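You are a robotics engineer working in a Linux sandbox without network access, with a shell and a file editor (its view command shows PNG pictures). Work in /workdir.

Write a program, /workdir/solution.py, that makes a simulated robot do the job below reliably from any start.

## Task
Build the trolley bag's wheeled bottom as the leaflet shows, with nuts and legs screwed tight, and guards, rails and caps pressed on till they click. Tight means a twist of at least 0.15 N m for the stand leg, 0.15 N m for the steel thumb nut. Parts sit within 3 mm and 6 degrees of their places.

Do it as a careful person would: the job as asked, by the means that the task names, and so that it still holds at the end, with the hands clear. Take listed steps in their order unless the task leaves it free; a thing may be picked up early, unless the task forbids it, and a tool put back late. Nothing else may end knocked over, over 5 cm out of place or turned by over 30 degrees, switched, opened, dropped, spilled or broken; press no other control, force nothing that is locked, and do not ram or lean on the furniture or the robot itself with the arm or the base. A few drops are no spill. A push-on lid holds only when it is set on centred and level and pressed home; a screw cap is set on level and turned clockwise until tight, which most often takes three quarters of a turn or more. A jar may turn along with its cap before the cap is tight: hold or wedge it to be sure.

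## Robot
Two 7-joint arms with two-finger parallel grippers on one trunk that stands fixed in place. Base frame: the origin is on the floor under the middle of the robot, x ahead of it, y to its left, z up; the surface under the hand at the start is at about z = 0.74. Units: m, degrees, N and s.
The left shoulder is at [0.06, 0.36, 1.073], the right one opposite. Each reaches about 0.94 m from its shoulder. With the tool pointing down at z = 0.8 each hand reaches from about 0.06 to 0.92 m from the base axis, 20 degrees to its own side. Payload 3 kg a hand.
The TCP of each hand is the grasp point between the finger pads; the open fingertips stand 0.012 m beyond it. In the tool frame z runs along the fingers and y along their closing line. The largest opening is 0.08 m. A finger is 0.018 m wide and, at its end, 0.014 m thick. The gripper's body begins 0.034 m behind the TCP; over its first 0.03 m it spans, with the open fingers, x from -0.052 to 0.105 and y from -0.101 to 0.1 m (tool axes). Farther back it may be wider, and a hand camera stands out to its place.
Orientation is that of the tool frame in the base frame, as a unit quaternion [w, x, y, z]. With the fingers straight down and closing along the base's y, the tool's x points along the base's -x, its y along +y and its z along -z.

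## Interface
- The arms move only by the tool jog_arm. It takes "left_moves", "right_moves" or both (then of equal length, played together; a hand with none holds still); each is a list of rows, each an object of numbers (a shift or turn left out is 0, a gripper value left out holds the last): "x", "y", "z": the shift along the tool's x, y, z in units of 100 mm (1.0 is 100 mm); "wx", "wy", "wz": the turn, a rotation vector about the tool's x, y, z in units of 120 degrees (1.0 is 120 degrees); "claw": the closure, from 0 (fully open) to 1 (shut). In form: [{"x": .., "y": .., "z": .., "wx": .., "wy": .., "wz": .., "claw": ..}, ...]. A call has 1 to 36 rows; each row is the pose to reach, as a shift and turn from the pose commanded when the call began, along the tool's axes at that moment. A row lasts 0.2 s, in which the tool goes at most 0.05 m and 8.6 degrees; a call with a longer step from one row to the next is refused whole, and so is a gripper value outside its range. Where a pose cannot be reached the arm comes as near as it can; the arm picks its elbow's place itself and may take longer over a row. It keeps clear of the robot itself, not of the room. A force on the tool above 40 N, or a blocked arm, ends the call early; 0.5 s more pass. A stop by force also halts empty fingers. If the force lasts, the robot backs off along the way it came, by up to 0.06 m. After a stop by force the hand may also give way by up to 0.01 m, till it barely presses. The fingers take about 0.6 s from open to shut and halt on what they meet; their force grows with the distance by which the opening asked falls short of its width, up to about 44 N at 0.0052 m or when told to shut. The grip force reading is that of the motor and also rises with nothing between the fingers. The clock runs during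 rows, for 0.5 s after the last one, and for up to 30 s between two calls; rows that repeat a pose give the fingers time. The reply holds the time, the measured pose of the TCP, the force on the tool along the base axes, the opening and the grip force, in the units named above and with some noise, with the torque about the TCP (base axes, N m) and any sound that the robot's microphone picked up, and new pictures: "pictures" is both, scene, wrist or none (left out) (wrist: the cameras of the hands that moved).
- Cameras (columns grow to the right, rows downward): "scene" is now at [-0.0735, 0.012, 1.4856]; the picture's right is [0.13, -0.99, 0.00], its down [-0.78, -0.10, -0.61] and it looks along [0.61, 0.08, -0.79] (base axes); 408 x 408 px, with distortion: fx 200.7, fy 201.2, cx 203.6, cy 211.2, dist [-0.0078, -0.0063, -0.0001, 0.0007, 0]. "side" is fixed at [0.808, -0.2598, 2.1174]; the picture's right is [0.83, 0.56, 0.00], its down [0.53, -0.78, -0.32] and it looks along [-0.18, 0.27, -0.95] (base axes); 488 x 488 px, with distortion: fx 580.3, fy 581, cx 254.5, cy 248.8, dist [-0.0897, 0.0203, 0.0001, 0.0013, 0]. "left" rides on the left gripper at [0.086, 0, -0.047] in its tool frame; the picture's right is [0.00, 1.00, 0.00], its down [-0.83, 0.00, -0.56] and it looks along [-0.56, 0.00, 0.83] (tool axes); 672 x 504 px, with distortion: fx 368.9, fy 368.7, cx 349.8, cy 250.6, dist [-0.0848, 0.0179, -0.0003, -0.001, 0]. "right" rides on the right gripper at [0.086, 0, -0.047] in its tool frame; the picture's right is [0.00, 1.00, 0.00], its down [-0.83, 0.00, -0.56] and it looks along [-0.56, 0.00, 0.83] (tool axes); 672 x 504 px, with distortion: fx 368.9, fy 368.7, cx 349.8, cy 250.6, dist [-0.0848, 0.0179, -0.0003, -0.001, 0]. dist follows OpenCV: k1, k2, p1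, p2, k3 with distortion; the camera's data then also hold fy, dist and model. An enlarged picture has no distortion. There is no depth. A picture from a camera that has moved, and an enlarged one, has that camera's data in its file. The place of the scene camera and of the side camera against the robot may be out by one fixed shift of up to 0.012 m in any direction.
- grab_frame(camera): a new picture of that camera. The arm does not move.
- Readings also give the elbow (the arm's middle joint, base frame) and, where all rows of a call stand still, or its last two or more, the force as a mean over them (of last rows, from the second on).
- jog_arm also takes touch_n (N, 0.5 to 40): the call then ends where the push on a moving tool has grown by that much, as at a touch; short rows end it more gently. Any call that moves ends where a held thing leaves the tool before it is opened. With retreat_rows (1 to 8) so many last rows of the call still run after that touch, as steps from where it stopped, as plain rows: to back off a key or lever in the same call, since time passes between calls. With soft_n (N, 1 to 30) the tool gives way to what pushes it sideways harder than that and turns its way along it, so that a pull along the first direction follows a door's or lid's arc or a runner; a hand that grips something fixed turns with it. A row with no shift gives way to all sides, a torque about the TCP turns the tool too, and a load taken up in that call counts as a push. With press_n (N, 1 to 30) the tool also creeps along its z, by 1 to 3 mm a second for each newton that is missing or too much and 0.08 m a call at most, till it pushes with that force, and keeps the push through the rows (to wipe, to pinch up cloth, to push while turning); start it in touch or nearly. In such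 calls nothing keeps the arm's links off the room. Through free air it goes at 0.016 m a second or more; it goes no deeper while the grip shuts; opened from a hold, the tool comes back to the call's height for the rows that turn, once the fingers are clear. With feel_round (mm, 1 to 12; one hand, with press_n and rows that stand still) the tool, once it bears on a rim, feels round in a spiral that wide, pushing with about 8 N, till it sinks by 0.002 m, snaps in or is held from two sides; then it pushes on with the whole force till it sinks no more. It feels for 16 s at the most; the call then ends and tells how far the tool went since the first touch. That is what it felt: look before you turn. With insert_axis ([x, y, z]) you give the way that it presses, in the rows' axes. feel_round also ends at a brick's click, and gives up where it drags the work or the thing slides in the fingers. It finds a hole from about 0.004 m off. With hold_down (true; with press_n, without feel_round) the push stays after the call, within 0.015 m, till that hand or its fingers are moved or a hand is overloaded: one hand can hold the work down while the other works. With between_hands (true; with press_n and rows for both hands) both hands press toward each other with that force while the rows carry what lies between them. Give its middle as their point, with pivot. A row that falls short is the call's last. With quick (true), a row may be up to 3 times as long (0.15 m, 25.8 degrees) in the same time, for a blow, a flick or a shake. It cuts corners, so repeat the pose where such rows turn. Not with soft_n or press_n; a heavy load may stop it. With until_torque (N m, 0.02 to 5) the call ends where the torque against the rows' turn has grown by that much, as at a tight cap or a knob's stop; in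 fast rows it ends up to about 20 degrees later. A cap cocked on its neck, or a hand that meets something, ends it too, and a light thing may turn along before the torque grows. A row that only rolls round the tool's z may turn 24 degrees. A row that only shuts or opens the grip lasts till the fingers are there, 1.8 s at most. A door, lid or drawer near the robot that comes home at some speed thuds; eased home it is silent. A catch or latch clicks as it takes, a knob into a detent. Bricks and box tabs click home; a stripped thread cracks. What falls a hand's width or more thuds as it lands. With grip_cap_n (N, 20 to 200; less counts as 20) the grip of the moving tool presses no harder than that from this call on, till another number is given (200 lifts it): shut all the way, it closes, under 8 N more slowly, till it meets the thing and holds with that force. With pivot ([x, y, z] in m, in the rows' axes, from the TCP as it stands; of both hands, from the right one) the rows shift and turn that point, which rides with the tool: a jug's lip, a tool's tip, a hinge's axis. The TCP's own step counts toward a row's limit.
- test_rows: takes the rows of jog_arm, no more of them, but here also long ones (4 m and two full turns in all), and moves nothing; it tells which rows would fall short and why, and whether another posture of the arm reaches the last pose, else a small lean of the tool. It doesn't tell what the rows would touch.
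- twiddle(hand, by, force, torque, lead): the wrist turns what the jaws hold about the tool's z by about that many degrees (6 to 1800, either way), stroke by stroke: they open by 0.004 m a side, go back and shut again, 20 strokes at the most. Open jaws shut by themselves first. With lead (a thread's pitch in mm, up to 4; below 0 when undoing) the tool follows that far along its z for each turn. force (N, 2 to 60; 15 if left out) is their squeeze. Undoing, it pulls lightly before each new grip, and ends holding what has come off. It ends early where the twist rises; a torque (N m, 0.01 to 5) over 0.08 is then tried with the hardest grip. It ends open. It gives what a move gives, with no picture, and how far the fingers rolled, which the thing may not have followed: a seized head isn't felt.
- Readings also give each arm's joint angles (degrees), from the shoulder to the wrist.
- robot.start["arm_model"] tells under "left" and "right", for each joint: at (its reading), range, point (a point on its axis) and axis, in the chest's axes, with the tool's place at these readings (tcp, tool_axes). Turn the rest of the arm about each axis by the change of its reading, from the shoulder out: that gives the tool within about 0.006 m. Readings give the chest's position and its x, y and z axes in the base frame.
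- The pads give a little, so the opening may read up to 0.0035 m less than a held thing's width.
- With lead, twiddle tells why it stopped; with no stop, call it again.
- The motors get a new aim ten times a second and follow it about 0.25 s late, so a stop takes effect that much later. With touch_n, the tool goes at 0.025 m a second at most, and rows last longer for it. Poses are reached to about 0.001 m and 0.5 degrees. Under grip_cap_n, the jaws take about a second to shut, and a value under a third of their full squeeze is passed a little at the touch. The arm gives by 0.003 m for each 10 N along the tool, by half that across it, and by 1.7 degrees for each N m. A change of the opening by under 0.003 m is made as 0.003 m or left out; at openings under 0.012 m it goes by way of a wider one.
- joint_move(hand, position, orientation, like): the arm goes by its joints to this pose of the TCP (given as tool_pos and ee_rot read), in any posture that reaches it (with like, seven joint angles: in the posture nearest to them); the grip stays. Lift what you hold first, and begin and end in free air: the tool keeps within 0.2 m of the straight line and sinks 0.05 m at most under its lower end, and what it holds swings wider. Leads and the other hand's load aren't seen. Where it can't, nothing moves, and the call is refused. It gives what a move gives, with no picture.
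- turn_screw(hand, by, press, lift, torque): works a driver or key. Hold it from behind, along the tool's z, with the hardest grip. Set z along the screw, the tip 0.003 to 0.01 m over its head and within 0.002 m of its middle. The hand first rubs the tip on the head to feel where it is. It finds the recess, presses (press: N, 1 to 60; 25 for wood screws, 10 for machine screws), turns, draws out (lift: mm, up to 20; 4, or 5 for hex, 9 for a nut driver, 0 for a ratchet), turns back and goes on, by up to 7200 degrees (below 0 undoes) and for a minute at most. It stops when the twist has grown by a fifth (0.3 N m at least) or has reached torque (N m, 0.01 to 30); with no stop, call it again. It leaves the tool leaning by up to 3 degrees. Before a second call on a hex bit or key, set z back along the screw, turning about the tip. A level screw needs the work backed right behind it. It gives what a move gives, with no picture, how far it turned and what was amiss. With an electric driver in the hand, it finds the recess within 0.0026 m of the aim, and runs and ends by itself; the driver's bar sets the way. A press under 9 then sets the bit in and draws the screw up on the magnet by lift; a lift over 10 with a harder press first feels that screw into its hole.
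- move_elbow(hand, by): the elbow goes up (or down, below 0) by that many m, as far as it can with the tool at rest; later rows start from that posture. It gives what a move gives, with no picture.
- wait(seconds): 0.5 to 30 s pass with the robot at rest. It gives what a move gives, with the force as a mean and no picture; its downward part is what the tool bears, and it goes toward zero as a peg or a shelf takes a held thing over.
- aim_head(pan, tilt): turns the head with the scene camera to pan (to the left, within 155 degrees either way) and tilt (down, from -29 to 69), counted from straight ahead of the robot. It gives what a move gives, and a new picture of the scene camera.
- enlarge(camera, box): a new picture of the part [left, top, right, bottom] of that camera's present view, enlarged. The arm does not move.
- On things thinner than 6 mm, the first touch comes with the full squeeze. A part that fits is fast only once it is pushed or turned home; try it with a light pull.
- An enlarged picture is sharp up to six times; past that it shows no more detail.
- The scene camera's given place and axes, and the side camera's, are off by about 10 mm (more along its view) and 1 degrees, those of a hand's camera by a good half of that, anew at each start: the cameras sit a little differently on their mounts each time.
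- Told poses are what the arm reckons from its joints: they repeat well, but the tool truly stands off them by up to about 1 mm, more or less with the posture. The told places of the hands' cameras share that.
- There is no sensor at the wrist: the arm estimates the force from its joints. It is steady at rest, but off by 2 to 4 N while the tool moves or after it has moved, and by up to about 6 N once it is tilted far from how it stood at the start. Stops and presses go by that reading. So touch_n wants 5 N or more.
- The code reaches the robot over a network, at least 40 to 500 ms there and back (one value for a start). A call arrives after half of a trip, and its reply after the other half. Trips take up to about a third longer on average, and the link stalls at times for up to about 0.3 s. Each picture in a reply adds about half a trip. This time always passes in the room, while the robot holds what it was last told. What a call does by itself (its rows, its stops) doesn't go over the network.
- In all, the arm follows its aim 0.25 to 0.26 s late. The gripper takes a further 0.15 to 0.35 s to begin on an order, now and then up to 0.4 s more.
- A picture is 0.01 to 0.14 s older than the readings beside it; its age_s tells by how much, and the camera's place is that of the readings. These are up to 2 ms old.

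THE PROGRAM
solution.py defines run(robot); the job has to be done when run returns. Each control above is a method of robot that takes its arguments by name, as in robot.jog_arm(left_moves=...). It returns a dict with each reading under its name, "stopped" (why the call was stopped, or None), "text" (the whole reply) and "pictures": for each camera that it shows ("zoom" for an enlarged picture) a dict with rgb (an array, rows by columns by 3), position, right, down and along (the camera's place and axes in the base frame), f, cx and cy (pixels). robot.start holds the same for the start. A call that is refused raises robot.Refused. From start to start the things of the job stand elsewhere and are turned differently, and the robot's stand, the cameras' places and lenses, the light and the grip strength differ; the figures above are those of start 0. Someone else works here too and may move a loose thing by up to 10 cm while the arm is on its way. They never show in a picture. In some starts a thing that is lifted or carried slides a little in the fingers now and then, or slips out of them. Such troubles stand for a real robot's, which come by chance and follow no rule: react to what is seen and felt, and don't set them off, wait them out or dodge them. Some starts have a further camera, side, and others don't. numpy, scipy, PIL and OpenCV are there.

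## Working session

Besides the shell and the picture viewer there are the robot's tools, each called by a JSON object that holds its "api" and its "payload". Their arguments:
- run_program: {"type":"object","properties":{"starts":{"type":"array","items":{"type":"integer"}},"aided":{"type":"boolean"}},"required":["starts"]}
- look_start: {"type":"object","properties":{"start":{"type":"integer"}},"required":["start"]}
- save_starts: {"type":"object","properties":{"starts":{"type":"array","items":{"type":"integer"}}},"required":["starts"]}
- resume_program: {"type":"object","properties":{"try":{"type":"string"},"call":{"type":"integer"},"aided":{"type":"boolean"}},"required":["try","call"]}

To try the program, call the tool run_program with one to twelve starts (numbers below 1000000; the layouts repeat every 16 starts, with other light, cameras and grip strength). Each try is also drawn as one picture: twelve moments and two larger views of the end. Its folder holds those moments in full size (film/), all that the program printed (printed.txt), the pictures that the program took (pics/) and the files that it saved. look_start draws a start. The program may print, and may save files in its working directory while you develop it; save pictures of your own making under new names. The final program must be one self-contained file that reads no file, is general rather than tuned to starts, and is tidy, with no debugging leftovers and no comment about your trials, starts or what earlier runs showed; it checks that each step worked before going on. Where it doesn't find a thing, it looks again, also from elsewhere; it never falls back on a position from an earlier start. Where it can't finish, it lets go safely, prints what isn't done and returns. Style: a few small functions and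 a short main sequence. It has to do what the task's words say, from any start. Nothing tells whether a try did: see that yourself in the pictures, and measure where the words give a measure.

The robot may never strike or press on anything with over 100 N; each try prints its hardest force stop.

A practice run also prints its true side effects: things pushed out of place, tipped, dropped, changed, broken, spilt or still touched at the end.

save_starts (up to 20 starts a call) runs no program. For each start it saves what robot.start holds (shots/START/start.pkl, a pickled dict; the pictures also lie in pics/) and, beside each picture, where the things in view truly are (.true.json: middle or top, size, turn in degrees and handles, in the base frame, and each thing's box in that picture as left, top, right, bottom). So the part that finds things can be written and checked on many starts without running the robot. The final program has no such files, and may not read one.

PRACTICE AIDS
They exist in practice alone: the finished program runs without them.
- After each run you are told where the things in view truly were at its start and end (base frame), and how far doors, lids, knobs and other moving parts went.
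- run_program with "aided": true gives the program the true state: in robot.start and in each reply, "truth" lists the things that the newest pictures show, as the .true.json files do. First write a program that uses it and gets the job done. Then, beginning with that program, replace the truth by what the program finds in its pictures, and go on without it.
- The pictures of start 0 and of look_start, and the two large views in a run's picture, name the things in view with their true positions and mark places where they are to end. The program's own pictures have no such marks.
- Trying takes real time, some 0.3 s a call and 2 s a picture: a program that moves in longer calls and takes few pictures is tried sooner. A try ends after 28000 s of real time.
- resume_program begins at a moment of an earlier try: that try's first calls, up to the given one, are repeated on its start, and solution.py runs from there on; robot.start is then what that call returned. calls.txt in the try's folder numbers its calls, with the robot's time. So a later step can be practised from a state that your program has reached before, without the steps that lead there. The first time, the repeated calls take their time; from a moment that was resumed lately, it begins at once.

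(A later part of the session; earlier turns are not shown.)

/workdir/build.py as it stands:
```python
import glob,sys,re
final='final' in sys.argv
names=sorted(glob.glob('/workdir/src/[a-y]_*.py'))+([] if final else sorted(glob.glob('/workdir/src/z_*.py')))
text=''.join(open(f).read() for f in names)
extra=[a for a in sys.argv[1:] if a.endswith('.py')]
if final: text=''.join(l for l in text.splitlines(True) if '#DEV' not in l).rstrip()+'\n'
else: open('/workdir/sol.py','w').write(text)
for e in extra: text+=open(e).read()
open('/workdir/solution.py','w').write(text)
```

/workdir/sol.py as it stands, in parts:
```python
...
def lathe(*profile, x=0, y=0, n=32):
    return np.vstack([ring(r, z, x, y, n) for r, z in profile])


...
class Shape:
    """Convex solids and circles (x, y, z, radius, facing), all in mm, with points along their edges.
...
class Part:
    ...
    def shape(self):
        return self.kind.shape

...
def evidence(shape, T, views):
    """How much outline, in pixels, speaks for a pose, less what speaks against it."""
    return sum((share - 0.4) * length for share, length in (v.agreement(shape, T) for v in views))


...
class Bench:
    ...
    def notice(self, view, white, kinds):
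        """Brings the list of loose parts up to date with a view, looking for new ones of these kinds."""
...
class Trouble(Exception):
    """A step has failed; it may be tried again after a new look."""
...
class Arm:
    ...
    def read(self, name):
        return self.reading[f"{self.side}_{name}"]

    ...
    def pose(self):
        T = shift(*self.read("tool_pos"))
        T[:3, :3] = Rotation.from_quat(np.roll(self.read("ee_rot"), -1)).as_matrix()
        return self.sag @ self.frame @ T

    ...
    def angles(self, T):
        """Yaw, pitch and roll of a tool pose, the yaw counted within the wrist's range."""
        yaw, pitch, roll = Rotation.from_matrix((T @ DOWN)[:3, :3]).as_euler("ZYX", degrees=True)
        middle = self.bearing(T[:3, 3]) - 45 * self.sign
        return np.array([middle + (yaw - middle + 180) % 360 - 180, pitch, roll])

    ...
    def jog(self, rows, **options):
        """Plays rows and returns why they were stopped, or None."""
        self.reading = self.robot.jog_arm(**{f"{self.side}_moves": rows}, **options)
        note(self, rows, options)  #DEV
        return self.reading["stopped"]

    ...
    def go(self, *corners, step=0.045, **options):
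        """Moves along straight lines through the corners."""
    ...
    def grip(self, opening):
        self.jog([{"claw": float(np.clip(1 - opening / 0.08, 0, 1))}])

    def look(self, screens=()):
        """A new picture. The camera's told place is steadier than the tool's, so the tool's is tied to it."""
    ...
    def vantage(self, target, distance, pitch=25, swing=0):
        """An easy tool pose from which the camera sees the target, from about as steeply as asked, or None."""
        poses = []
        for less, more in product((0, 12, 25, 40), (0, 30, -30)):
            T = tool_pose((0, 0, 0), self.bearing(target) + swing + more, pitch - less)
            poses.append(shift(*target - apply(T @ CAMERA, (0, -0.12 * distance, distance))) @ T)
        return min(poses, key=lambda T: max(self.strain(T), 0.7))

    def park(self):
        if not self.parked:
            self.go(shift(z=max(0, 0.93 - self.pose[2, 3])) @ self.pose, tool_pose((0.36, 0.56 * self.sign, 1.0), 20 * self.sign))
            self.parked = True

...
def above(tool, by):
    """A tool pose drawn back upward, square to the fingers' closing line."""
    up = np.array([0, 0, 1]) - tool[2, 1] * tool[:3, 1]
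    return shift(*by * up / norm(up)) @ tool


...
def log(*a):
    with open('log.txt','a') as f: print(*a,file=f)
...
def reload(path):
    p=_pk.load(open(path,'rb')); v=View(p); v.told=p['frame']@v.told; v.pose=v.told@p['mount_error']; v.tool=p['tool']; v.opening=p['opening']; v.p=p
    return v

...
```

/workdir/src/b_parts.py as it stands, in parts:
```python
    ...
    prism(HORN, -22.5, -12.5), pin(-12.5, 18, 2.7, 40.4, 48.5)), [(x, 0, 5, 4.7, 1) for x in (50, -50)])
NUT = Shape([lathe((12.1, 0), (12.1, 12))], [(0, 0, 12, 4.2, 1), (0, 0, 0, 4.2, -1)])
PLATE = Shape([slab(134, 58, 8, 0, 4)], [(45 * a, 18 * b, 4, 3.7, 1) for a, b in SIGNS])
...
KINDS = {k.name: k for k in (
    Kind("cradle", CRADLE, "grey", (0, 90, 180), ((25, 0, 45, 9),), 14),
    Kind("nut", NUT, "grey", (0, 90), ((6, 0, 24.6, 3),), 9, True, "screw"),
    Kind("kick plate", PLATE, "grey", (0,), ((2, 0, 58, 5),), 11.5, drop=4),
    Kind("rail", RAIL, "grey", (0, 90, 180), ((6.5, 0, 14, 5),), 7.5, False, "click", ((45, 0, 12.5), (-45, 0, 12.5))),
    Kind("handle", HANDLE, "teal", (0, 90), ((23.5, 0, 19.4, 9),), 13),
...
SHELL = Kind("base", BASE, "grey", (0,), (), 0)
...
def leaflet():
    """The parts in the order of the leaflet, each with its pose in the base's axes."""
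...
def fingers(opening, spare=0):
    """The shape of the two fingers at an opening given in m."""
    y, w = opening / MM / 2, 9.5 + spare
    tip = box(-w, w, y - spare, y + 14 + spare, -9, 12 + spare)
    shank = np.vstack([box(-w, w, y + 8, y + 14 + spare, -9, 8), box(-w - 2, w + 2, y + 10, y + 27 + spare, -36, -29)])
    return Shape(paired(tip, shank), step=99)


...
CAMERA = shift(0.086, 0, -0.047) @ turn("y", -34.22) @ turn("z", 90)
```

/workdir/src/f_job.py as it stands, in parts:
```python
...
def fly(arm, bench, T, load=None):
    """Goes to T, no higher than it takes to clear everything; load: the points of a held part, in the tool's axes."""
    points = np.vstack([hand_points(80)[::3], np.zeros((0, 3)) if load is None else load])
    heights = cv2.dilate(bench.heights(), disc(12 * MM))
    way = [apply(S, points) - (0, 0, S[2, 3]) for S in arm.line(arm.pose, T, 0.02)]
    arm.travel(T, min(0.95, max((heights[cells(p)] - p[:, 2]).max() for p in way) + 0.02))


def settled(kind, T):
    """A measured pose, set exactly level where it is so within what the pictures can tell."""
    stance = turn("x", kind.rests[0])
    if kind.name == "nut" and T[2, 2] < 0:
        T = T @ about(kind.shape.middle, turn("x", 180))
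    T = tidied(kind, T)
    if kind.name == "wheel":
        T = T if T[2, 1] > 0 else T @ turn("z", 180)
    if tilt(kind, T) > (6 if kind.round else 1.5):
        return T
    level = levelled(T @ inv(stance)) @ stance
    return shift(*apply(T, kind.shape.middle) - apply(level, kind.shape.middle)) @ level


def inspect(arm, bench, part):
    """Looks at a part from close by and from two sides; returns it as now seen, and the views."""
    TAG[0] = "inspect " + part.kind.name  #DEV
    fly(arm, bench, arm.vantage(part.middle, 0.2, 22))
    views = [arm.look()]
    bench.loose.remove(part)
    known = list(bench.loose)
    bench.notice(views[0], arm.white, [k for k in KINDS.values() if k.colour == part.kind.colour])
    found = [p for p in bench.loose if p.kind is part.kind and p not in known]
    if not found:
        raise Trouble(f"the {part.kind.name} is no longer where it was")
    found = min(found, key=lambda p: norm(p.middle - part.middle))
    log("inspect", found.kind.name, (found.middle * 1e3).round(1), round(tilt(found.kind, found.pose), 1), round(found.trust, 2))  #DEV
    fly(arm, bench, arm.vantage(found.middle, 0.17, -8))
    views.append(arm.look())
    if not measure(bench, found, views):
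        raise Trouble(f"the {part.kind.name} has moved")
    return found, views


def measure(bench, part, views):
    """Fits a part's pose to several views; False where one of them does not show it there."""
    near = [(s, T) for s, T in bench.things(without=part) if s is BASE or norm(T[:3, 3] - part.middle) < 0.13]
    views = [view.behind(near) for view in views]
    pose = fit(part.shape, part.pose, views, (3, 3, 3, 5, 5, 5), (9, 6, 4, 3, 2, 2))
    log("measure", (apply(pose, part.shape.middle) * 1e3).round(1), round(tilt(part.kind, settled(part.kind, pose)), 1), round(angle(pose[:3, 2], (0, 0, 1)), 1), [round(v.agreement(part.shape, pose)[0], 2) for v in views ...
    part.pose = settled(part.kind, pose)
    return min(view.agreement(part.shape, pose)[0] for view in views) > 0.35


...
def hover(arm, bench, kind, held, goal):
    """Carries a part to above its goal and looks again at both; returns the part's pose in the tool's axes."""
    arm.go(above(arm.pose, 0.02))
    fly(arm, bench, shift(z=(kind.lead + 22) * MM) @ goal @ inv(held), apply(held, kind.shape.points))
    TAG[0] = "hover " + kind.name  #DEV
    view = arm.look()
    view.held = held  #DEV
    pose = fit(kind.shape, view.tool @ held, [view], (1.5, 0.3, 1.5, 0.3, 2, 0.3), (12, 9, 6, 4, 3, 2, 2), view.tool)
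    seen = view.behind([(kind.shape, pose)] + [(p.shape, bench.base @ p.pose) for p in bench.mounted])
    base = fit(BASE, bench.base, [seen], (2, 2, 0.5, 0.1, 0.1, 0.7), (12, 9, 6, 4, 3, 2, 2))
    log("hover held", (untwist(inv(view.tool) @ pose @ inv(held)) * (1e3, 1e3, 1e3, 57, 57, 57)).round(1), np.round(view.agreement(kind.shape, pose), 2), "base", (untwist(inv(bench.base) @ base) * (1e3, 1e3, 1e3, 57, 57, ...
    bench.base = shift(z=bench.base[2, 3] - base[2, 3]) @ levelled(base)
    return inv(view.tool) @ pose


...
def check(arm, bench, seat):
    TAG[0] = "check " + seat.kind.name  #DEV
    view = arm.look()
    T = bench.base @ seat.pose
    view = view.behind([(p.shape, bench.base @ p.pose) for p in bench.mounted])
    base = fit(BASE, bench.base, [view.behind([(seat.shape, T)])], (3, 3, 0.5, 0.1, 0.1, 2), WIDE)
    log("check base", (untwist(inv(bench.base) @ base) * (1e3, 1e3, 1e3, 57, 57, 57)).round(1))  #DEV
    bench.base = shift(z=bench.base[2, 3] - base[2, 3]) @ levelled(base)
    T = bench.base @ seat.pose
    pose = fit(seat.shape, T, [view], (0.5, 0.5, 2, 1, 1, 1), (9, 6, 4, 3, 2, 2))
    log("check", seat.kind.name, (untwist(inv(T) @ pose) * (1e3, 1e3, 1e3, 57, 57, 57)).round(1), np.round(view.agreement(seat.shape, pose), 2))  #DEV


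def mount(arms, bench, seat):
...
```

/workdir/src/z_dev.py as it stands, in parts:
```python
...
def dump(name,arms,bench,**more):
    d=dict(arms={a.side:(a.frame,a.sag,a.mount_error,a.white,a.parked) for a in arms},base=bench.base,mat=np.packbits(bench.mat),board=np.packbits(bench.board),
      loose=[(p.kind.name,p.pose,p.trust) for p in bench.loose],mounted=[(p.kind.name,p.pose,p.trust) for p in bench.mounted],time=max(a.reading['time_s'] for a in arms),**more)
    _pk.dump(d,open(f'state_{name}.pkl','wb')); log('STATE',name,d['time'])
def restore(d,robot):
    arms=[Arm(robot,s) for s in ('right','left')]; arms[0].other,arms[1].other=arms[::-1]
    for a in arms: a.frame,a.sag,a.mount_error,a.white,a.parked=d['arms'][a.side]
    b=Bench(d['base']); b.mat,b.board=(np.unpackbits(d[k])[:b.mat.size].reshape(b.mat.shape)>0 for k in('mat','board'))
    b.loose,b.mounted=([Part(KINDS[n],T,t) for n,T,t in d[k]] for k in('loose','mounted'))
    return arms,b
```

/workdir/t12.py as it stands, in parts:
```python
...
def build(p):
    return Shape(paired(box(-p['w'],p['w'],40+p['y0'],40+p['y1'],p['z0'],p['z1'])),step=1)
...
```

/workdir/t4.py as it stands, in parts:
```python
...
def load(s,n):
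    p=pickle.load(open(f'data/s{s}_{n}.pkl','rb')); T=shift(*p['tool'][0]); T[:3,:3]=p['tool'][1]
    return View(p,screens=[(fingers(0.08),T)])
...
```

```bash
cd /workdir && cat > sl.sh <<'EOF'
#!/bin/bash
# summary of a log: sl.sh run_dir [from-pattern]
grep -v '^   \. \|^   picture' runs/$1/log.txt | cut -c1-${2:-200}
EOF
chmod +x sl.sh; ./sl.sh 014_start0 | tail -22; grep picture runs/014_start0/log.txt | tail -6
cat > show.py <<'EOF'
from sol import *
import sys,glob
# show.py run n1 n2 ... [scale]
run=sys.argv[1]; ns=[int(a) for a in sys.argv[2:] if a.isdigit()]
sc=float(next((a for a in sys.argv[2:] if '.' in a),0.75)); ims=[]
for n in ns:
    v=reload(f'runs/{run}/p{n:03d}.pkl'); im=cv2.resize((255*(v.rgb[...,::-1]/255.)**(1/1.2)).astype(np.uint8),None,fx=sc,fy=sc,interpolation=cv2.INTER_AREA if sc<1 else cv2.INTER_CUBIC)
    cv2.putText(im,f"{n} {v.p['tag']}",(4,14),0,.5,(0,255,255)); ims.append(im)
c=min(len(ims),max(1,int(1600//ims[0].shape[1])))
while len(ims)%c: ims.append(ims[0]*0)
cv2.imwrite('v/a.png',np.vstack([np.hstack(ims[k:k+c]) for k in range(0,len(ims),c)]))
EOF
n=$(ls runs/014_start0/p0*.pkl | wc -l); python3 show.py 014_start0 $(seq $((n-5)) $n)
```

```text
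hover held [ 0.2  0.   0.  -0.2  0.9 -0.2] [   0.51 2877.33] base [ 0.1 -0.  -0.1  0.1  0.1  0.1] [  0.87 466.75]
lowered [-0.2  0.6  0.8]
check base [ 0.  -0.2  0.2  0.1  0.   0. ]
check cradle [-0.1  0.6  0.4  0.1  0.6  0.2] [   0.61 2447.13]
STATE 1 89.4
inspect cradle [661.1 422.2 770.9] 2.7 0.47
measure [663.2 422.3 771.8] 0.0 0.4 [0.55, 0.57]
plan left True 0.3 [-0. -0. -0.] [-0. -0.  0.] [613.  14. 768.] 0
measure [663.2 422.2 772. ] 0.0 0.5 [0.54, 0.56, 0.53]
taken -0.5 [-0.2  0.3  0.7  0.2 -0.1 -0.1]
hover held [-0.3  0.  -0.2  0.2  0.3 -0.2] [   0.53 2848.09] base [-0.2  0.2  0.3 -0.   0.   0. ] [  0.84 398.9 ]
lowered [ 0.1  0.4 -0.3]
check base [ 0.3 -0.3  0.4 -0.   0.1  0.1]
check cradle [-0.4  0.3  0.3  0.2  0.6 -0. ] [   0.62 2443.03]
STATE 2 119.2
inspect nut [ 423.6 -245.6  751.5] 3.0 0.85
measure [ 424.  -245.8  752. ] 6.2 6.2 [0.8, 0.65]
plan left False 1.0 [-55.  -4.   4.] [-30.   0.  -0.] [488. 122. 768.] 0
measure [ 423.1 -246.1  752.9] 6.0 6.0 [0.74, 0.51]
taken -0.5 [ 0.6  0.1 -0.5  0.1  0.1  0. ]
hover held [-2.   0.1 -0.6  0.2  4.9 -0. ] [  0.75 370.27] base [-0.   0.2  0.1  0.  -0.  -0. ] [   0.83 1272.49]
lowered [ 0.  -0.7 -0.3]
   picture 26 inspect nut
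   picture 27 inspect nut
   picture 28 inspect nut
   picture 29 over nut
   picture 30 hover nut
   picture 31 inspect nut
```

View /workdir/v/a.png

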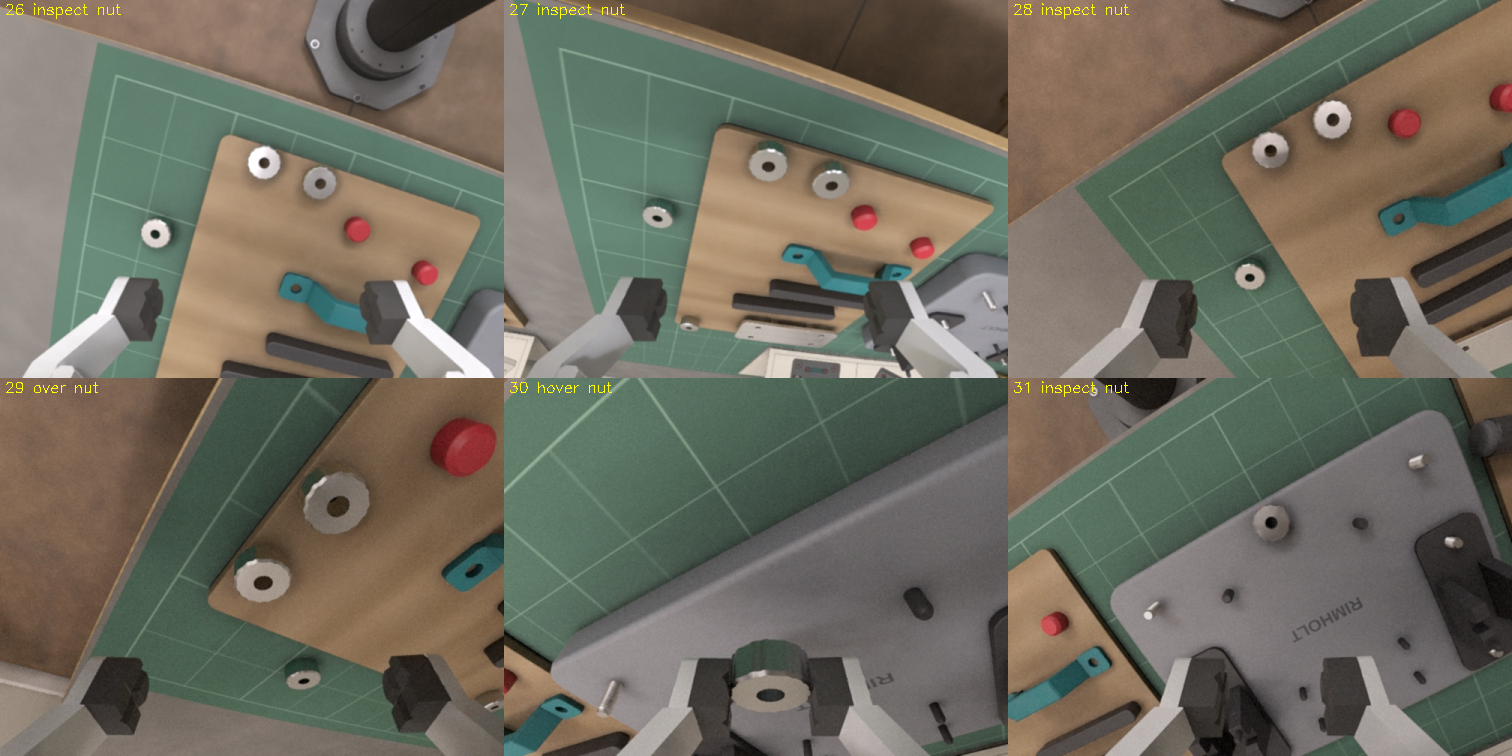

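```bash
cd /workdir && cat > t17.py <<'EOF'
from sol import *
ims=[]
for run,n,c in (('014_start0',30,(355,410)),('014_start0',29,(350,262)),('014_start0',29,(447,165)),('013_start0',1,(350,320))):
    v=reload(f'runs/{run}/p{n:03d}.pkl'); u,w=c
    ims.append(cv2.resize((255*(v.rgb[w-70:w+70,u-70:u+70,::-1]/255.)**(1/1.4)).astype(np.uint8),None,fx=4,fy=4,interpolation=cv2.INTER_CUBIC))
cv2.imwrite('v/a.png',np.vstack([np.hstack(ims[:2]),np.hstack(ims[2:])]))
EOF
python3 t17.py
```

```text
(no output)
```

View /workdir/v/a.png

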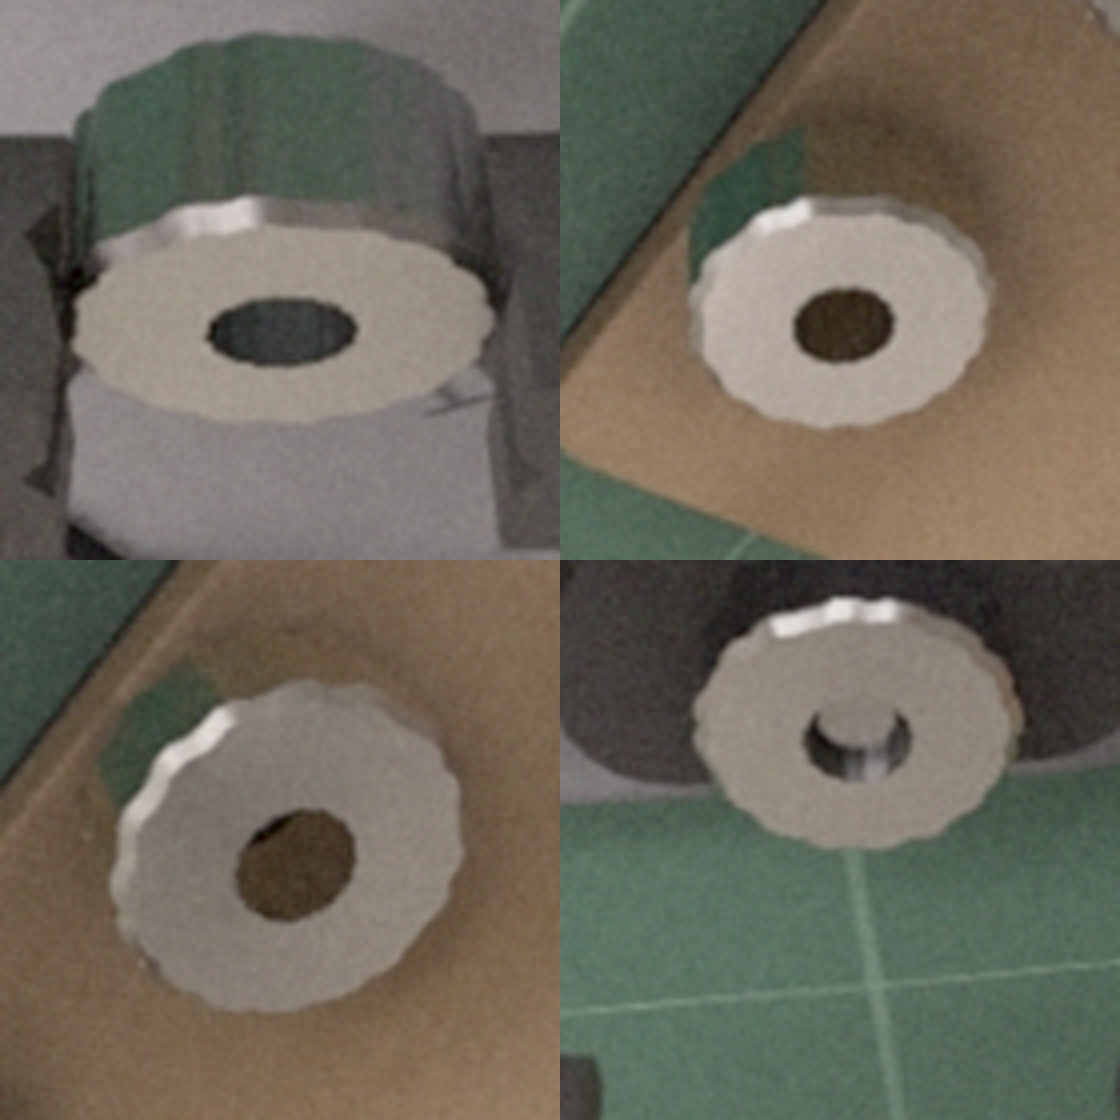

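```bash
cd /workdir && python3 - <<'EOF'
p='src/b_parts.py'; s=open(p).read()
s=s.replace("NUT = Shape([lathe((12.1, 0), (12.1, 12))]","NUT = Shape([lathe((12.5, 0), (12.5, 11), (11.7, 12))]")
open(p,'w').write(s)
p='src/f_job.py'; s=open(p).read()
a=s.index('def inspect('); b=s.index('def measure(')
s=s[:a]+'''def inspect(arm, bench, part):
    """Looks at a part from close by and from two sides; returns it as now seen, and the views."""
    TAG[0] = "inspect " + part.kind.name  #DEV
    fly(arm, bench, arm.vantage(part.middle, 0.2, 22))
    views = [arm.look()]
    bench.loose.remove(part)
    known = list(bench.loose)
    bench.notice(views[0], arm.white, [k for k in KINDS.values() if k.colour == part.kind.colour])
    rivals = [p for p in bench.loose if p not in known and norm(p.middle - part.middle) < 0.02]
    bench.loose = [p for p in bench.loose if p not in rivals]
    fly(arm, bench, arm.vantage(part.middle, 0.17, -8))
    views.append(arm.look())
    rivals = [p for p in [part, *rivals] if measure(bench, p, views)]
    if not rivals:
        raise Trouble(f"the {part.kind.name} is no longer where it was")
    found = max(rivals, key=lambda p: evidence(p.shape, p.pose, views))
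    bench.loose.append(found)
    if found.kind is not part.kind:
        raise Trouble(f"what seemed a {part.kind.name} is a {found.kind.name}")
    return found, views


'''+s[b:]
s=s.replace('''    part.pose = settled(part.kind, pose)
''','''    record("measure", part.kind, pose, views)  #DEV
    part.pose = settled(part.kind, pose)
''')
s=s.replace("(6 if kind.round else 1.5)","(9 if kind.round else 1.5)")
s=s.replace("    view.held = held  #DEV\n",'    record("hover", kind, view.tool @ held, [view])  #DEV\n')
s=s.replace('''    log("check", seat''','''    record("check", seat.kind, T, [view])  #DEV
    log("check", seat''')
open(p,'w').write(s)
EOF
cat >> src/z_dev.py <<'EOF'
NAMES={id(k.shape):n for n,k in {**KINDS,'base':SHELL}.items()}
def record(what,kind,pose,views):
    with open('obs.pkl','ab') as f: _pk.dump((what,kind.name,pose,[(v.n,[(NAMES[id(s)],T) for s,T in v.screens if id(s) in NAMES]) for v in views]),f)
def observations(run):
    out=[]
    with open(f'/workdir/runs/{run}/obs.pkl','rb') as f:
        while f.peek(1): out.append(_pk.load(f))
    return out
def revive(run,n,screens=()):
    v=reload(f'/workdir/runs/{run}/p{n:03d}.pkl'); v.n=n; v.screens=[(fingers(v.opening,.5),v.told@inv(CAMERA))]+[({**KINDS,'base':SHELL}[k].shape,T) for k,T in screens]; return v
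EOF
cat > rs.py <<'EOF'
# rs.py run state  -> builds a solution that resumes from that state, prints the call number
import sys,pickle,os
run,name=sys.argv[1:3]
d=pickle.load(open(f'runs/{run}/state_{name}.pkl','rb'))
calls=[l.split() for l in open(f'runs/{run}/calls.txt')]
n=max(int(c[0]) for c in calls if float(c[1])<=d['time']+0.051)
open('e0.py','w').write(f'''
def run(robot):
    arms,bench=restore(_pk.load(open('/workdir/runs/{run}/state_{name}.pkl','rb')),robot)
    for seat in leaflet()[len(bench.mounted):{sys.argv[3] if len(sys.argv)>3 else ''}]:
        dump(len(bench.mounted),arms,bench); mount(arms,bench,seat)
    dump(len(bench.mounted),arms,bench)
    for arm in arms: arm.park()
''')
os.system('python3 build.py e0.py'); print(run,n)
EOF
python3 rs.py 014_start0 2
```

```text
014_start0 77
```

{"api": "resume_program", "payload": {"try": "014_start0", "call": 77}}

```text
start 0: the program crashed; ended at 1069 s after 374 calls; force stops 0; side effects: none; picture: runs/015_start0/film.png
truly, at the start (base frame, m): wheel cradle middle [0.665, 0.508, 0.772], turned -90.0 degrees; trolley wheel middle [0.69, 0.332, 0.776], turned 11.0 degrees; red leg collar middle [0.439, 0.572, 0.744], turned -5.0 degrees; wheel cradle middle [0.665, 0.42, 0.772], turned -90.0 degrees; trolley wheel middle [0.6, 0.332, 0.776], turned 11.0 degrees; red leg collar middle [0.415, 0.386, 0.752], turned -107.0 degrees; kick plate middle [0.695, -0.135, 0.758], turned -90.0 degrees; teal grab handle middle [0.519, -0.135, 0.762], turned -90.0 degrees; steel thumb nut middle [0.712, -0.265, 0.754], turned -11.0 degrees; steel thumb nut middle [0.426, -0.203, 0.754], turned -157.0 degrees; steel thumb nut middle [0.508, -0.315, 0.746], turned -44.0 degrees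; steel thumb nut middle [0.424, -0.248, 0.754], turned -40.0 degrees; red wheel guard middle [0.532, 0.508, 0.752], turned -90.0 degrees; red wheel guard middle [0.532, 0.42, 0.752], turned -90.0 degrees; stand leg middle [0.521, 0.306, 0.762], turned -109.0 degrees; stand leg middle [0.447, 0.332, 0.774], turned 90.0 degrees
truly, at the end (base frame, m): wheel cradle middle [0.616, 0.23, 0.792], turned -92.0 degrees; trolley wheel middle [0.69, 0.332, 0.776], turned 16.0 degrees; red leg collar middle [0.439, 0.572, 0.744], turned -5.0 degrees; wheel cradle middle [0.607, 0.014, 0.792], turned -92.0 degrees; trolley wheel middle [0.6, 0.332, 0.776], turned 16.0 degrees; red leg collar middle [0.415, 0.386, 0.752], turned -107.0 degrees; kick plate middle [0.695, -0.135, 0.758], turned -90.0 degrees; teal grab handle middle [0.519, -0.135, 0.762], turned -90.0 degrees; steel thumb nut middle [0.567, 0.231, 0.779], turned -15.0 degrees; steel thumb nut middle [0.558, 0.015, 0.779], turned -99.0 degrees; steel thumb nut middle [0.658, 0.011, 0.779], turned -103.0 degrees; steel thumb nut middle [0.667, 0.227, 0.779], turned 30.0 degrees; red wheel guard middle [0.532, 0.508, 0.752], turned -90.0 degrees; red wheel guard middle [0.532, 0.42, 0.752], turned -90.0 degrees; stand leg middle [0.518, 0.307, 0.761], turned 171.0 degrees; stand leg middle [0.447, 0.332, 0.774], turned 90.0 degrees
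Traceback (most recent call last):
  File "solution.py", line 1287, in run
    dump(len(bench.mounted),arms,bench); mount(arms,bench,seat)
                                         ~~~~~^^^^^^^^^^^^^^^^^
  File "solution.py", line 1206, in mount
    part, move, final = approach(arms, bench, part, bench.base @ seat.pose)
                        ~~~~~~~~^^^^^^^^^^^^^^^^^^^^^^^^^^^^^^^^^^^^^^^^^^^
  File "solution.py", line 1073, in approach
    raise Trouble(f"there is no way to take the {part.kind.name}")
<run_path>.Trouble: there is no way to take the kick plate
```

```bash
cd /workdir; ./sl.sh 015_start0 150; grep "stopped" runs/015_start0/log.txt | cut -c1-150 | grep until
```

```text
STATE 2 119.2
measure [ 423.4 -246.1  753. ] 0.0 2.3 [0.68, 0.65]
measure [ 423.4 -246.1  752.9] 0.0 3.0 [0.68, 0.65]
plan left True 4.9 [-60.  -0.   0.] [30. -0.  0.] [663. 230. 773.] 60
measure [ 422.4 -245.7  754.2] 0.0 0.8 [0.6, 0.65]
taken -0.1 [-0.3  0.   0.2  0.  -0.   0.1]
hover held [-0.3  0.   0.8  0.  -0.3 -0. ] [  0.59 505.55] base [-0.1  0.3  0.5  0.1  0.1  0.1] [  0.81 844.89]
lowered [-0.8  0.5  7.7]
check base [-1.6  3.   0.2  0.1  0.  -1.1]
check nut [-0.6 -0.2  0.6  0.3  0.1 -0.1] [  0.62 492.86]
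STATE 3 315.7
measure [ 711.3 -262.2  753. ] 0.0 5.7 [0.7, 0.62]
measure [ 711.4 -262.1  752.8] 0.0 8.0 [0.7, 0.61]
plan right True 5.7 [  3. -12.   0.] [ 29. -12.   0.] [564. 233. 773.] 45
measure [ 711.  -262.4  753.5] 0.0 1.3 [0.65, 0.68, 0.62]
taken -0.1 [-0.1 -0.4 -0.8 -0.2  0.1 -0.1]
hover held [-1.9 -0.   1.9  0.  -1.1 -0. ] [  0.71 380.3 ] base [-0.5 -0.4 -0.1  0.2  0.1 -0.2] [   0.83 1211.23]
lowered [0.1 1.2 8.6]
check base [-0.2  2.  -0.3  0.1  0.1 -1.2]
check nut [-0.4 -0.1  0.3  0.4 -0.4  0. ] [  0.69 397.32]
STATE 4 663.6
measure [ 507.9 -312.9  744.8] 0.0 4.8 [0.72, 0.64]
measure [ 507.9 -312.7  744.9] 0.0 2.9 [0.69, 0.68]
plan right True 5.0 [60.  0. -0.] [28.  0.  0.] [656.  15. 773.] 60
measure [ 507.8 -312.7  745.2] 0.0 1.7 [0.68, 0.66, 0.72]
taken -0.8 [ 0.1  0.4 -0.5 -0.1  0.2 -0.1]
hover held [-1.2  0.   0.5  0.1 -1.7  0. ] [  0.69 385.8 ] base [ 0.7  0.3  0.5  0.  -0.   0. ] [  0.82 923.11]
lowered [-0.  -0.3  8.3]
check base [ 0.4 -0.3  0.8  0.1 -0.1  0.1]
check nut [-0.4 -0.2  1.   0.1 -0.3  0.1] [  0.71 426.8 ]
STATE 5 871.1
measure [ 424.3 -201.1  753. ] 0.0 4.6 [0.65, 0.5]
measure [ 425.2 -201.   752.8] 0.0 4.0 [0.68, 0.63]
plan left True 4.0 [-59.  -0.   0.] [28.  0.  0.] [558.  19. 773.] 60
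measure [ 424.4 -201.4  753.4] 0.0 1.6 [0.54, 0.65]
taken -0.5 [0.  0.2 0.  0.2 0.1 0.2]
hover held [-1.5  0.   0.7  0.2 -1.2  0. ] [  0.69 497.18] base [-0.8 -0.5 -0.  -0.1  0.1  0.2] [  0.81 997.25]
lowered [0.6 0.2 6.2]
check base [-0.4 -1.5  0.3 -0.1 -0.  -0.2]
check nut [-0.2 -0.   0.5  0.1 -0.6  0.1] [  0.64 504.29]
STATE 6 1056.4
measure [ 693.8 -132.4  757.4] 0.0 0.4 [0.84, 0.88]
measure [ 693.8 -132.4  757.4] 0.0 0.4 [0.84, 0.88]
   . 294.9 l 30 {'until_torque': 0.25} [663.  232.1 793.4] [-12.9   0.1  -0. ] [0.6, 1.5, 0.4] -0.02 0.0306 stopped in row 16 (left hand): the torque 
   . 307.6 l 30 {'until_torque': 0.25} [662.6 230.9 793.2] [-4.5  0.2 -0. ] [-0.9, 0.2, 0.4] -0.07 0.0235 stopped in row 5 (left hand): the torque gre
   . 312.7 l 14 {'until_torque': 0.3} [662.5 230.6 793.5] [29.4  0.1  0. ] [0.5, 1.2, 0.8] 0.11 0.0235 stopped in row 4 (left hand): the torque grew b
   . 372.2 r 32 {'until_torque': 0.25} [559.7 235.7 792.1] [-14.1 -11.    0.4] [-0.1, 1.7, 0.3] 0.15 0.0245 stopped in row 9 (right hand): the torque 
   . 435.3 r 32 {'until_torque': 0.25} [560.1 236.3 791.9] [-16.5 -11.    0.2] [-0.6, 0.6, -0.7] 0.08 0.0306 stopped in row 9 (right hand): the torque
   . 474.4 r 32 {'until_torque': 0.25} [559.7 236.6 792.4] [-15.9 -11.3   0.5] [-0.5, 0.5, -0.9] -0.09 0.0306 stopped in row 9 (right hand): the torqu
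   . 557.9 r 32 {'until_torque': 0.25} [560.6 232.  792.9] [ 28.5 -11.5   0.6] [-0.8, 0.3, 0.8] 0.22 0.0241 stopped in row 17 (right hand): the torque
   . 641.0 r 32 {'until_torque': 0.25} [560.3 236.2 791.9] [-14.2 -11.1   0.3] [0.9, -0.7, 0.1] 0.1 0.0303 stopped in row 25 (right hand): the torque 
   . 655.0 r 32 {'until_torque': 0.25} [560.5 235.7 791.2] [-13.8 -10.8   0.4] [0.7, 0.9, 1.3] 0.0 0.0303 stopped in row 9 (right hand): the torque gr
   . 661.2 r 14 {'until_torque': 0.3} [560.  233.2 791.9] [ 19.8 -11.4   0.1] [0.3, 1.9, 0.9] 0.07 0.0235 stopped in row 8 (right hand): the torque gr
   . 723.6 r 30 {'until_torque': 0.25} [656.   14.  788.1] [-32.4   1.1  -1.3] [-0.4, 0.9, 0.1] 0.26 0.0303 stopped in row 7 (right hand): the torque 
   . 761.0 r 30 {'until_torque': 0.25} [656.2  14.4 792. ] [17.9  1.6  0.3] [-0.9, -0.9, 0.6] 0.03 0.0245 stopped in row 4 (right hand): the torque gr
   . 851.1 r 30 {'until_torque': 0.25} [656.1  15.6 791.8] [-1.9  1.3 -0.1] [0.2, -1.5, -0.2] 0.3 0.0238 stopped in row 25 (right hand): the torque gr
   . 864.4 r 30 {'until_torque': 0.25} [656.5  15.6 791.5] [24.9  1.6  0.3] [-0.1, 1.7, 0.1] 0.15 0.0241 stopped in row 4 (right hand): the torque gre
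   . 869.1 r 14 {'until_torque': 0.3} [655.9  14.5 791.5] [26.8  1.5  0.1] [-0.1, -0.5, -0.7] 0.0 0.0241 stopped in row 4 (right hand): the torque gre
   . 1046.3 l 30 {'until_torque': 0.25} [556.3  18.6 790.6] [-23.8   0.9  -0.3] [0.8, 2.1, 1.4] -0.13 0.0306 stopped in row 16 (left hand): the torque
   . 1054.5 l 14 {'until_torque': 0.3} [557.2  18.  791.1] [7.8 0.9 0.1] [-0.9, 1.9, 1.3] -0.19 0.0235 stopped in row 14 (left hand): the torque grew 
```

```bash
cd /workdir && tail -6 runs/013_start0/calls.txt; cat > e4.py <<'EOF'

def run(robot):
    global note
    d=_pk.load(open('/workdir/runs/011_start0/state_hover2.pkl','rb')); arms,bench=restore(d,robot)
    arm=arms[1]
    note=lambda *a:None
    def st(tag):
        r=arm.reading; extra=[l[:200] for l in r['text'].split('\n') if l and not l.startswith(('left_','right_','left j','right j','chest','head','time'))]
        log(tag,arm.angles(arm.pose)[0].round(1),(arm.pose[:3,3]*1e3).round(1),arm.read('contact_force'),arm.read('wrist_torque')[2],arm.opening,*extra)
    arm.jog([{'z':-0.04}]); arm.jog([{'wz':-20/120}]); st('open')
    arm.jog([{'wz':-2/120}]); st('back2');arm.jog([{'wz':2/120}]); st('fwd2'); arm.jog([{'wz':2/120}]); st('fwd2')
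    arm.grip(0); st('closed')
    arm.jog([{'z':0.06}]); st('press')
    for k in range(12):
        arm.jog([{'wz':1.5/120}]); st('cw')
    arm.reading=robot.wait(seconds=1); st('wait')
    for k in range(16):
        arm.jog([{'wz':-1.5/120}]); st('ccw')
    arm.jog([{'z':-0.06}]); st('unpress')
    arm.grip(0.031); st('open'); arm.go(above(arm.pose,0.04)); arm.look()
EOF
python3 build.py e4.py
```

```text
114 271.2 s jog_arm
115 275.8 s jog_arm
116 277.4 s wait
117 278.8 s jog_arm
118 279.7 s jog_arm
119 279.8 s grab_frame
```

{"api": "resume_program", "payload": {"try": "013_start0", "call": 117}}

```text
start 0: the program ran to its end; ended at 312 s after 40 calls; force stops 0; side effects: none; picture: runs/016_start0/film.png
truly, at the start (base frame, m): wheel cradle middle [0.665, 0.508, 0.772], turned -90.0 degrees; trolley wheel middle [0.69, 0.332, 0.776], turned 11.0 degrees; red leg collar middle [0.439, 0.572, 0.744], turned -5.0 degrees; wheel cradle middle [0.665, 0.42, 0.772], turned -90.0 degrees; trolley wheel middle [0.6, 0.332, 0.776], turned 11.0 degrees; red leg collar middle [0.415, 0.386, 0.752], turned -107.0 degrees; kick plate middle [0.695, -0.135, 0.758], turned -90.0 degrees; teal grab handle middle [0.519, -0.135, 0.762], turned -90.0 degrees; steel thumb nut middle [0.712, -0.265, 0.754], turned -11.0 degrees; steel thumb nut middle [0.426, -0.203, 0.754], turned -157.0 degrees; steel thumb nut middle [0.508, -0.315, 0.746], turned -44.0 degrees; steel thumb nut middle [0.424, -0.248, 0.754], turned -40.0 degrees; red wheel guard middle [0.532, 0.508, 0.752], turned -90.0 degrees; red wheel guard middle [0.532, 0.42, 0.752], turned -90.0 degrees; stand leg middle [0.521, 0.306, 0.762], turned -109.0 degrees; stand leg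 middle [0.447, 0.332, 0.774], turned 90.0 degrees
truly, at the end (base frame, m): wheel cradle middle [0.615, 0.229, 0.792], turned -93.0 degrees; trolley wheel middle [0.69, 0.332, 0.776], turned 16.0 degrees; red leg collar middle [0.439, 0.572, 0.744], turned -5.0 degrees; wheel cradle middle [0.603, 0.014, 0.792], turned -93.0 degrees; trolley wheel middle [0.6, 0.332, 0.776], turned 15.0 degrees; red leg collar middle [0.415, 0.386, 0.752], turned -107.0 degrees; kick plate middle [0.695, -0.135, 0.758], turned -90.0 degrees; teal grab handle middle [0.519, -0.135, 0.762], turned -90.0 degrees; steel thumb nut middle [0.712, -0.265, 0.754], turned -11.0 degrees; steel thumb nut middle [0.426, -0.203, 0.754], turned -157.0 degrees; steel thumb nut middle [0.508, -0.315, 0.746], turned -44.0 degrees; steel thumb nut middle [0.664, 0.228, 0.779], turned 51.0 degrees; red wheel guard middle [0.532, 0.508, 0.752], turned -90.0 degrees; red wheel guard middle [0.532, 0.42, 0.752], turned -90.0 degrees; stand leg middle [0.518, 0.307, 0.761], turned 171.0 degrees; stand leg middle [0.447, 0.332, 0.774], turned 90.0 degrees
```

```bash
cd /workdir && cat runs/016_start0/log.txt
```

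```text
open 13.3 [662.8 229.8 793. ] [0.0, 0.6, 0.1] 0.01 0.0306
back2 15.1 [662.9 229.3 793. ] [0.2, 0.6, 0.3] -0.11 0.0306
fwd2 13.1 [662.9 229.4 792.9] [0.0, 0.7, 0.3] 0.01 0.0306
fwd2 11.1 [662.9 229.3 792.9] [0.0, 0.5, 0.8] 0.03 0.0306
closed 11.1 [662.9 229.5 792.9] [-0.5, 1.2, 1.3] -0.02 0.0241
press 11.1 [663.2 229.4 792.9] [-6.1, 2.4, 14.1] 0.0 0.0241
cw 9.9 [663.9 229.2 792.8] [-3.9, 2.1, 12.2] 0.16 0.0241
cw 8.5 [664.  229.1 792.6] [-2.9, 1.9, 10.0] 0.08 0.0241
cw 7.1 [664.1 229.1 792.5] [-2.4, 2.8, 9.7] 0.21 0.0241
cw 5.6 [664.3 229.  792.3] [-1.5, 3.2, 9.7] 0.19 0.0241
cw 3.9 [664.6 229.  792.1] [-1.8, 2.6, 10.0] -0.09 0.0241
cw 2.5 [664.7 229.  791.9] [-1.8, 2.6, 9.8] 0.04 0.0241
cw 0.7 [665.  228.9 791.8] [-0.7, 0.1, 9.1] -0.01 0.0238
cw -0.8 [664.8 228.9 791.7] [1.4, 0.3, 8.4] -0.02 0.0238
cw -2.4 [664.9 228.7 791.5] [2.9, 0.5, 6.2] -0.12 0.0238
cw -4.0 [664.9 228.6 791.4] [1.5, 0.9, 7.1] -0.26 0.0235
cw -5.5 [664.8 228.6 791.4] [-1.0, 1.0, 6.7] -0.03 0.0235
cw -6.8 [664.8 228.5 791.2] [-0.9, 0.5, 7.2] 0.07 0.0235
wait -7.0 [664.7 228.5 791.2] [-0.6, 1.0, 7.6] -0.15 0.0235
ccw -6.2 [664.7 228.6 791.2] [-1.1, 1.5, 7.4] -0.43 0.0235
ccw -5.0 [664.8 228.6 791.1] [-0.6, 1.4, 7.6] -0.37 0.0235
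ccw -3.2 [664.8 228.7 791.1] [-0.5, 1.9, 7.7] -0.39 0.0235
ccw -1.7 [664.8 228.7 791.1] [-0.6, 2.3, 7.0] -0.4 0.0235
ccw -0.1 [664.8 228.8 791.1] [-1.6, 1.0, 8.1] -0.41 0.0235
ccw 1.4 [664.8 228.9 791.1] [-0.7, 0.3, 7.4] -0.45 0.0235
ccw 3.1 [664.8 229.  791.1] [-0.9, 0.3, 7.8] -0.35 0.0235
ccw 4.8 [664.8 229.  791.1] [-0.6, 0.9, 7.0] -0.17 0.0235
ccw 6.0 [664.8 229.1 791.1] [-1.2, 2.4, 7.4] -0.13 0.0235
ccw 7.7 [664.8 229.1 791.1] [1.7, 2.3, 6.6] -0.14 0.0235
ccw 9.3 [664.8 229.2 791.1] [2.0, 2.0, 6.3] -0.2 0.0235
ccw 10.7 [664.8 229.2 791.1] [-1.5, 1.8, 7.4] -0.14 0.0235
ccw 12.4 [664.7 229.3 791. ] [-0.6, 1.5, 7.3] -0.08 0.0235
ccw 13.8 [664.6 229.3 791. ] [1.6, 1.8, 6.8] -0.08 0.0235
ccw 15.4 [664.7 229.4 791. ] [-2.0, 1.6, 6.8] -0.13 0.0235
ccw 16.8 [664.7 229.4 791. ] [-1.8, 1.8, 7.1] -0.04 0.0235
unpress 16.8 [664.2 229.6 793.3] [-0.6, -0.8, -0.1] -0.18 0.0235
open 17.1 [663.  229.4 792.7] [0.2, 0.6, 0.6] 0.01 0.0316
   picture 1 
```

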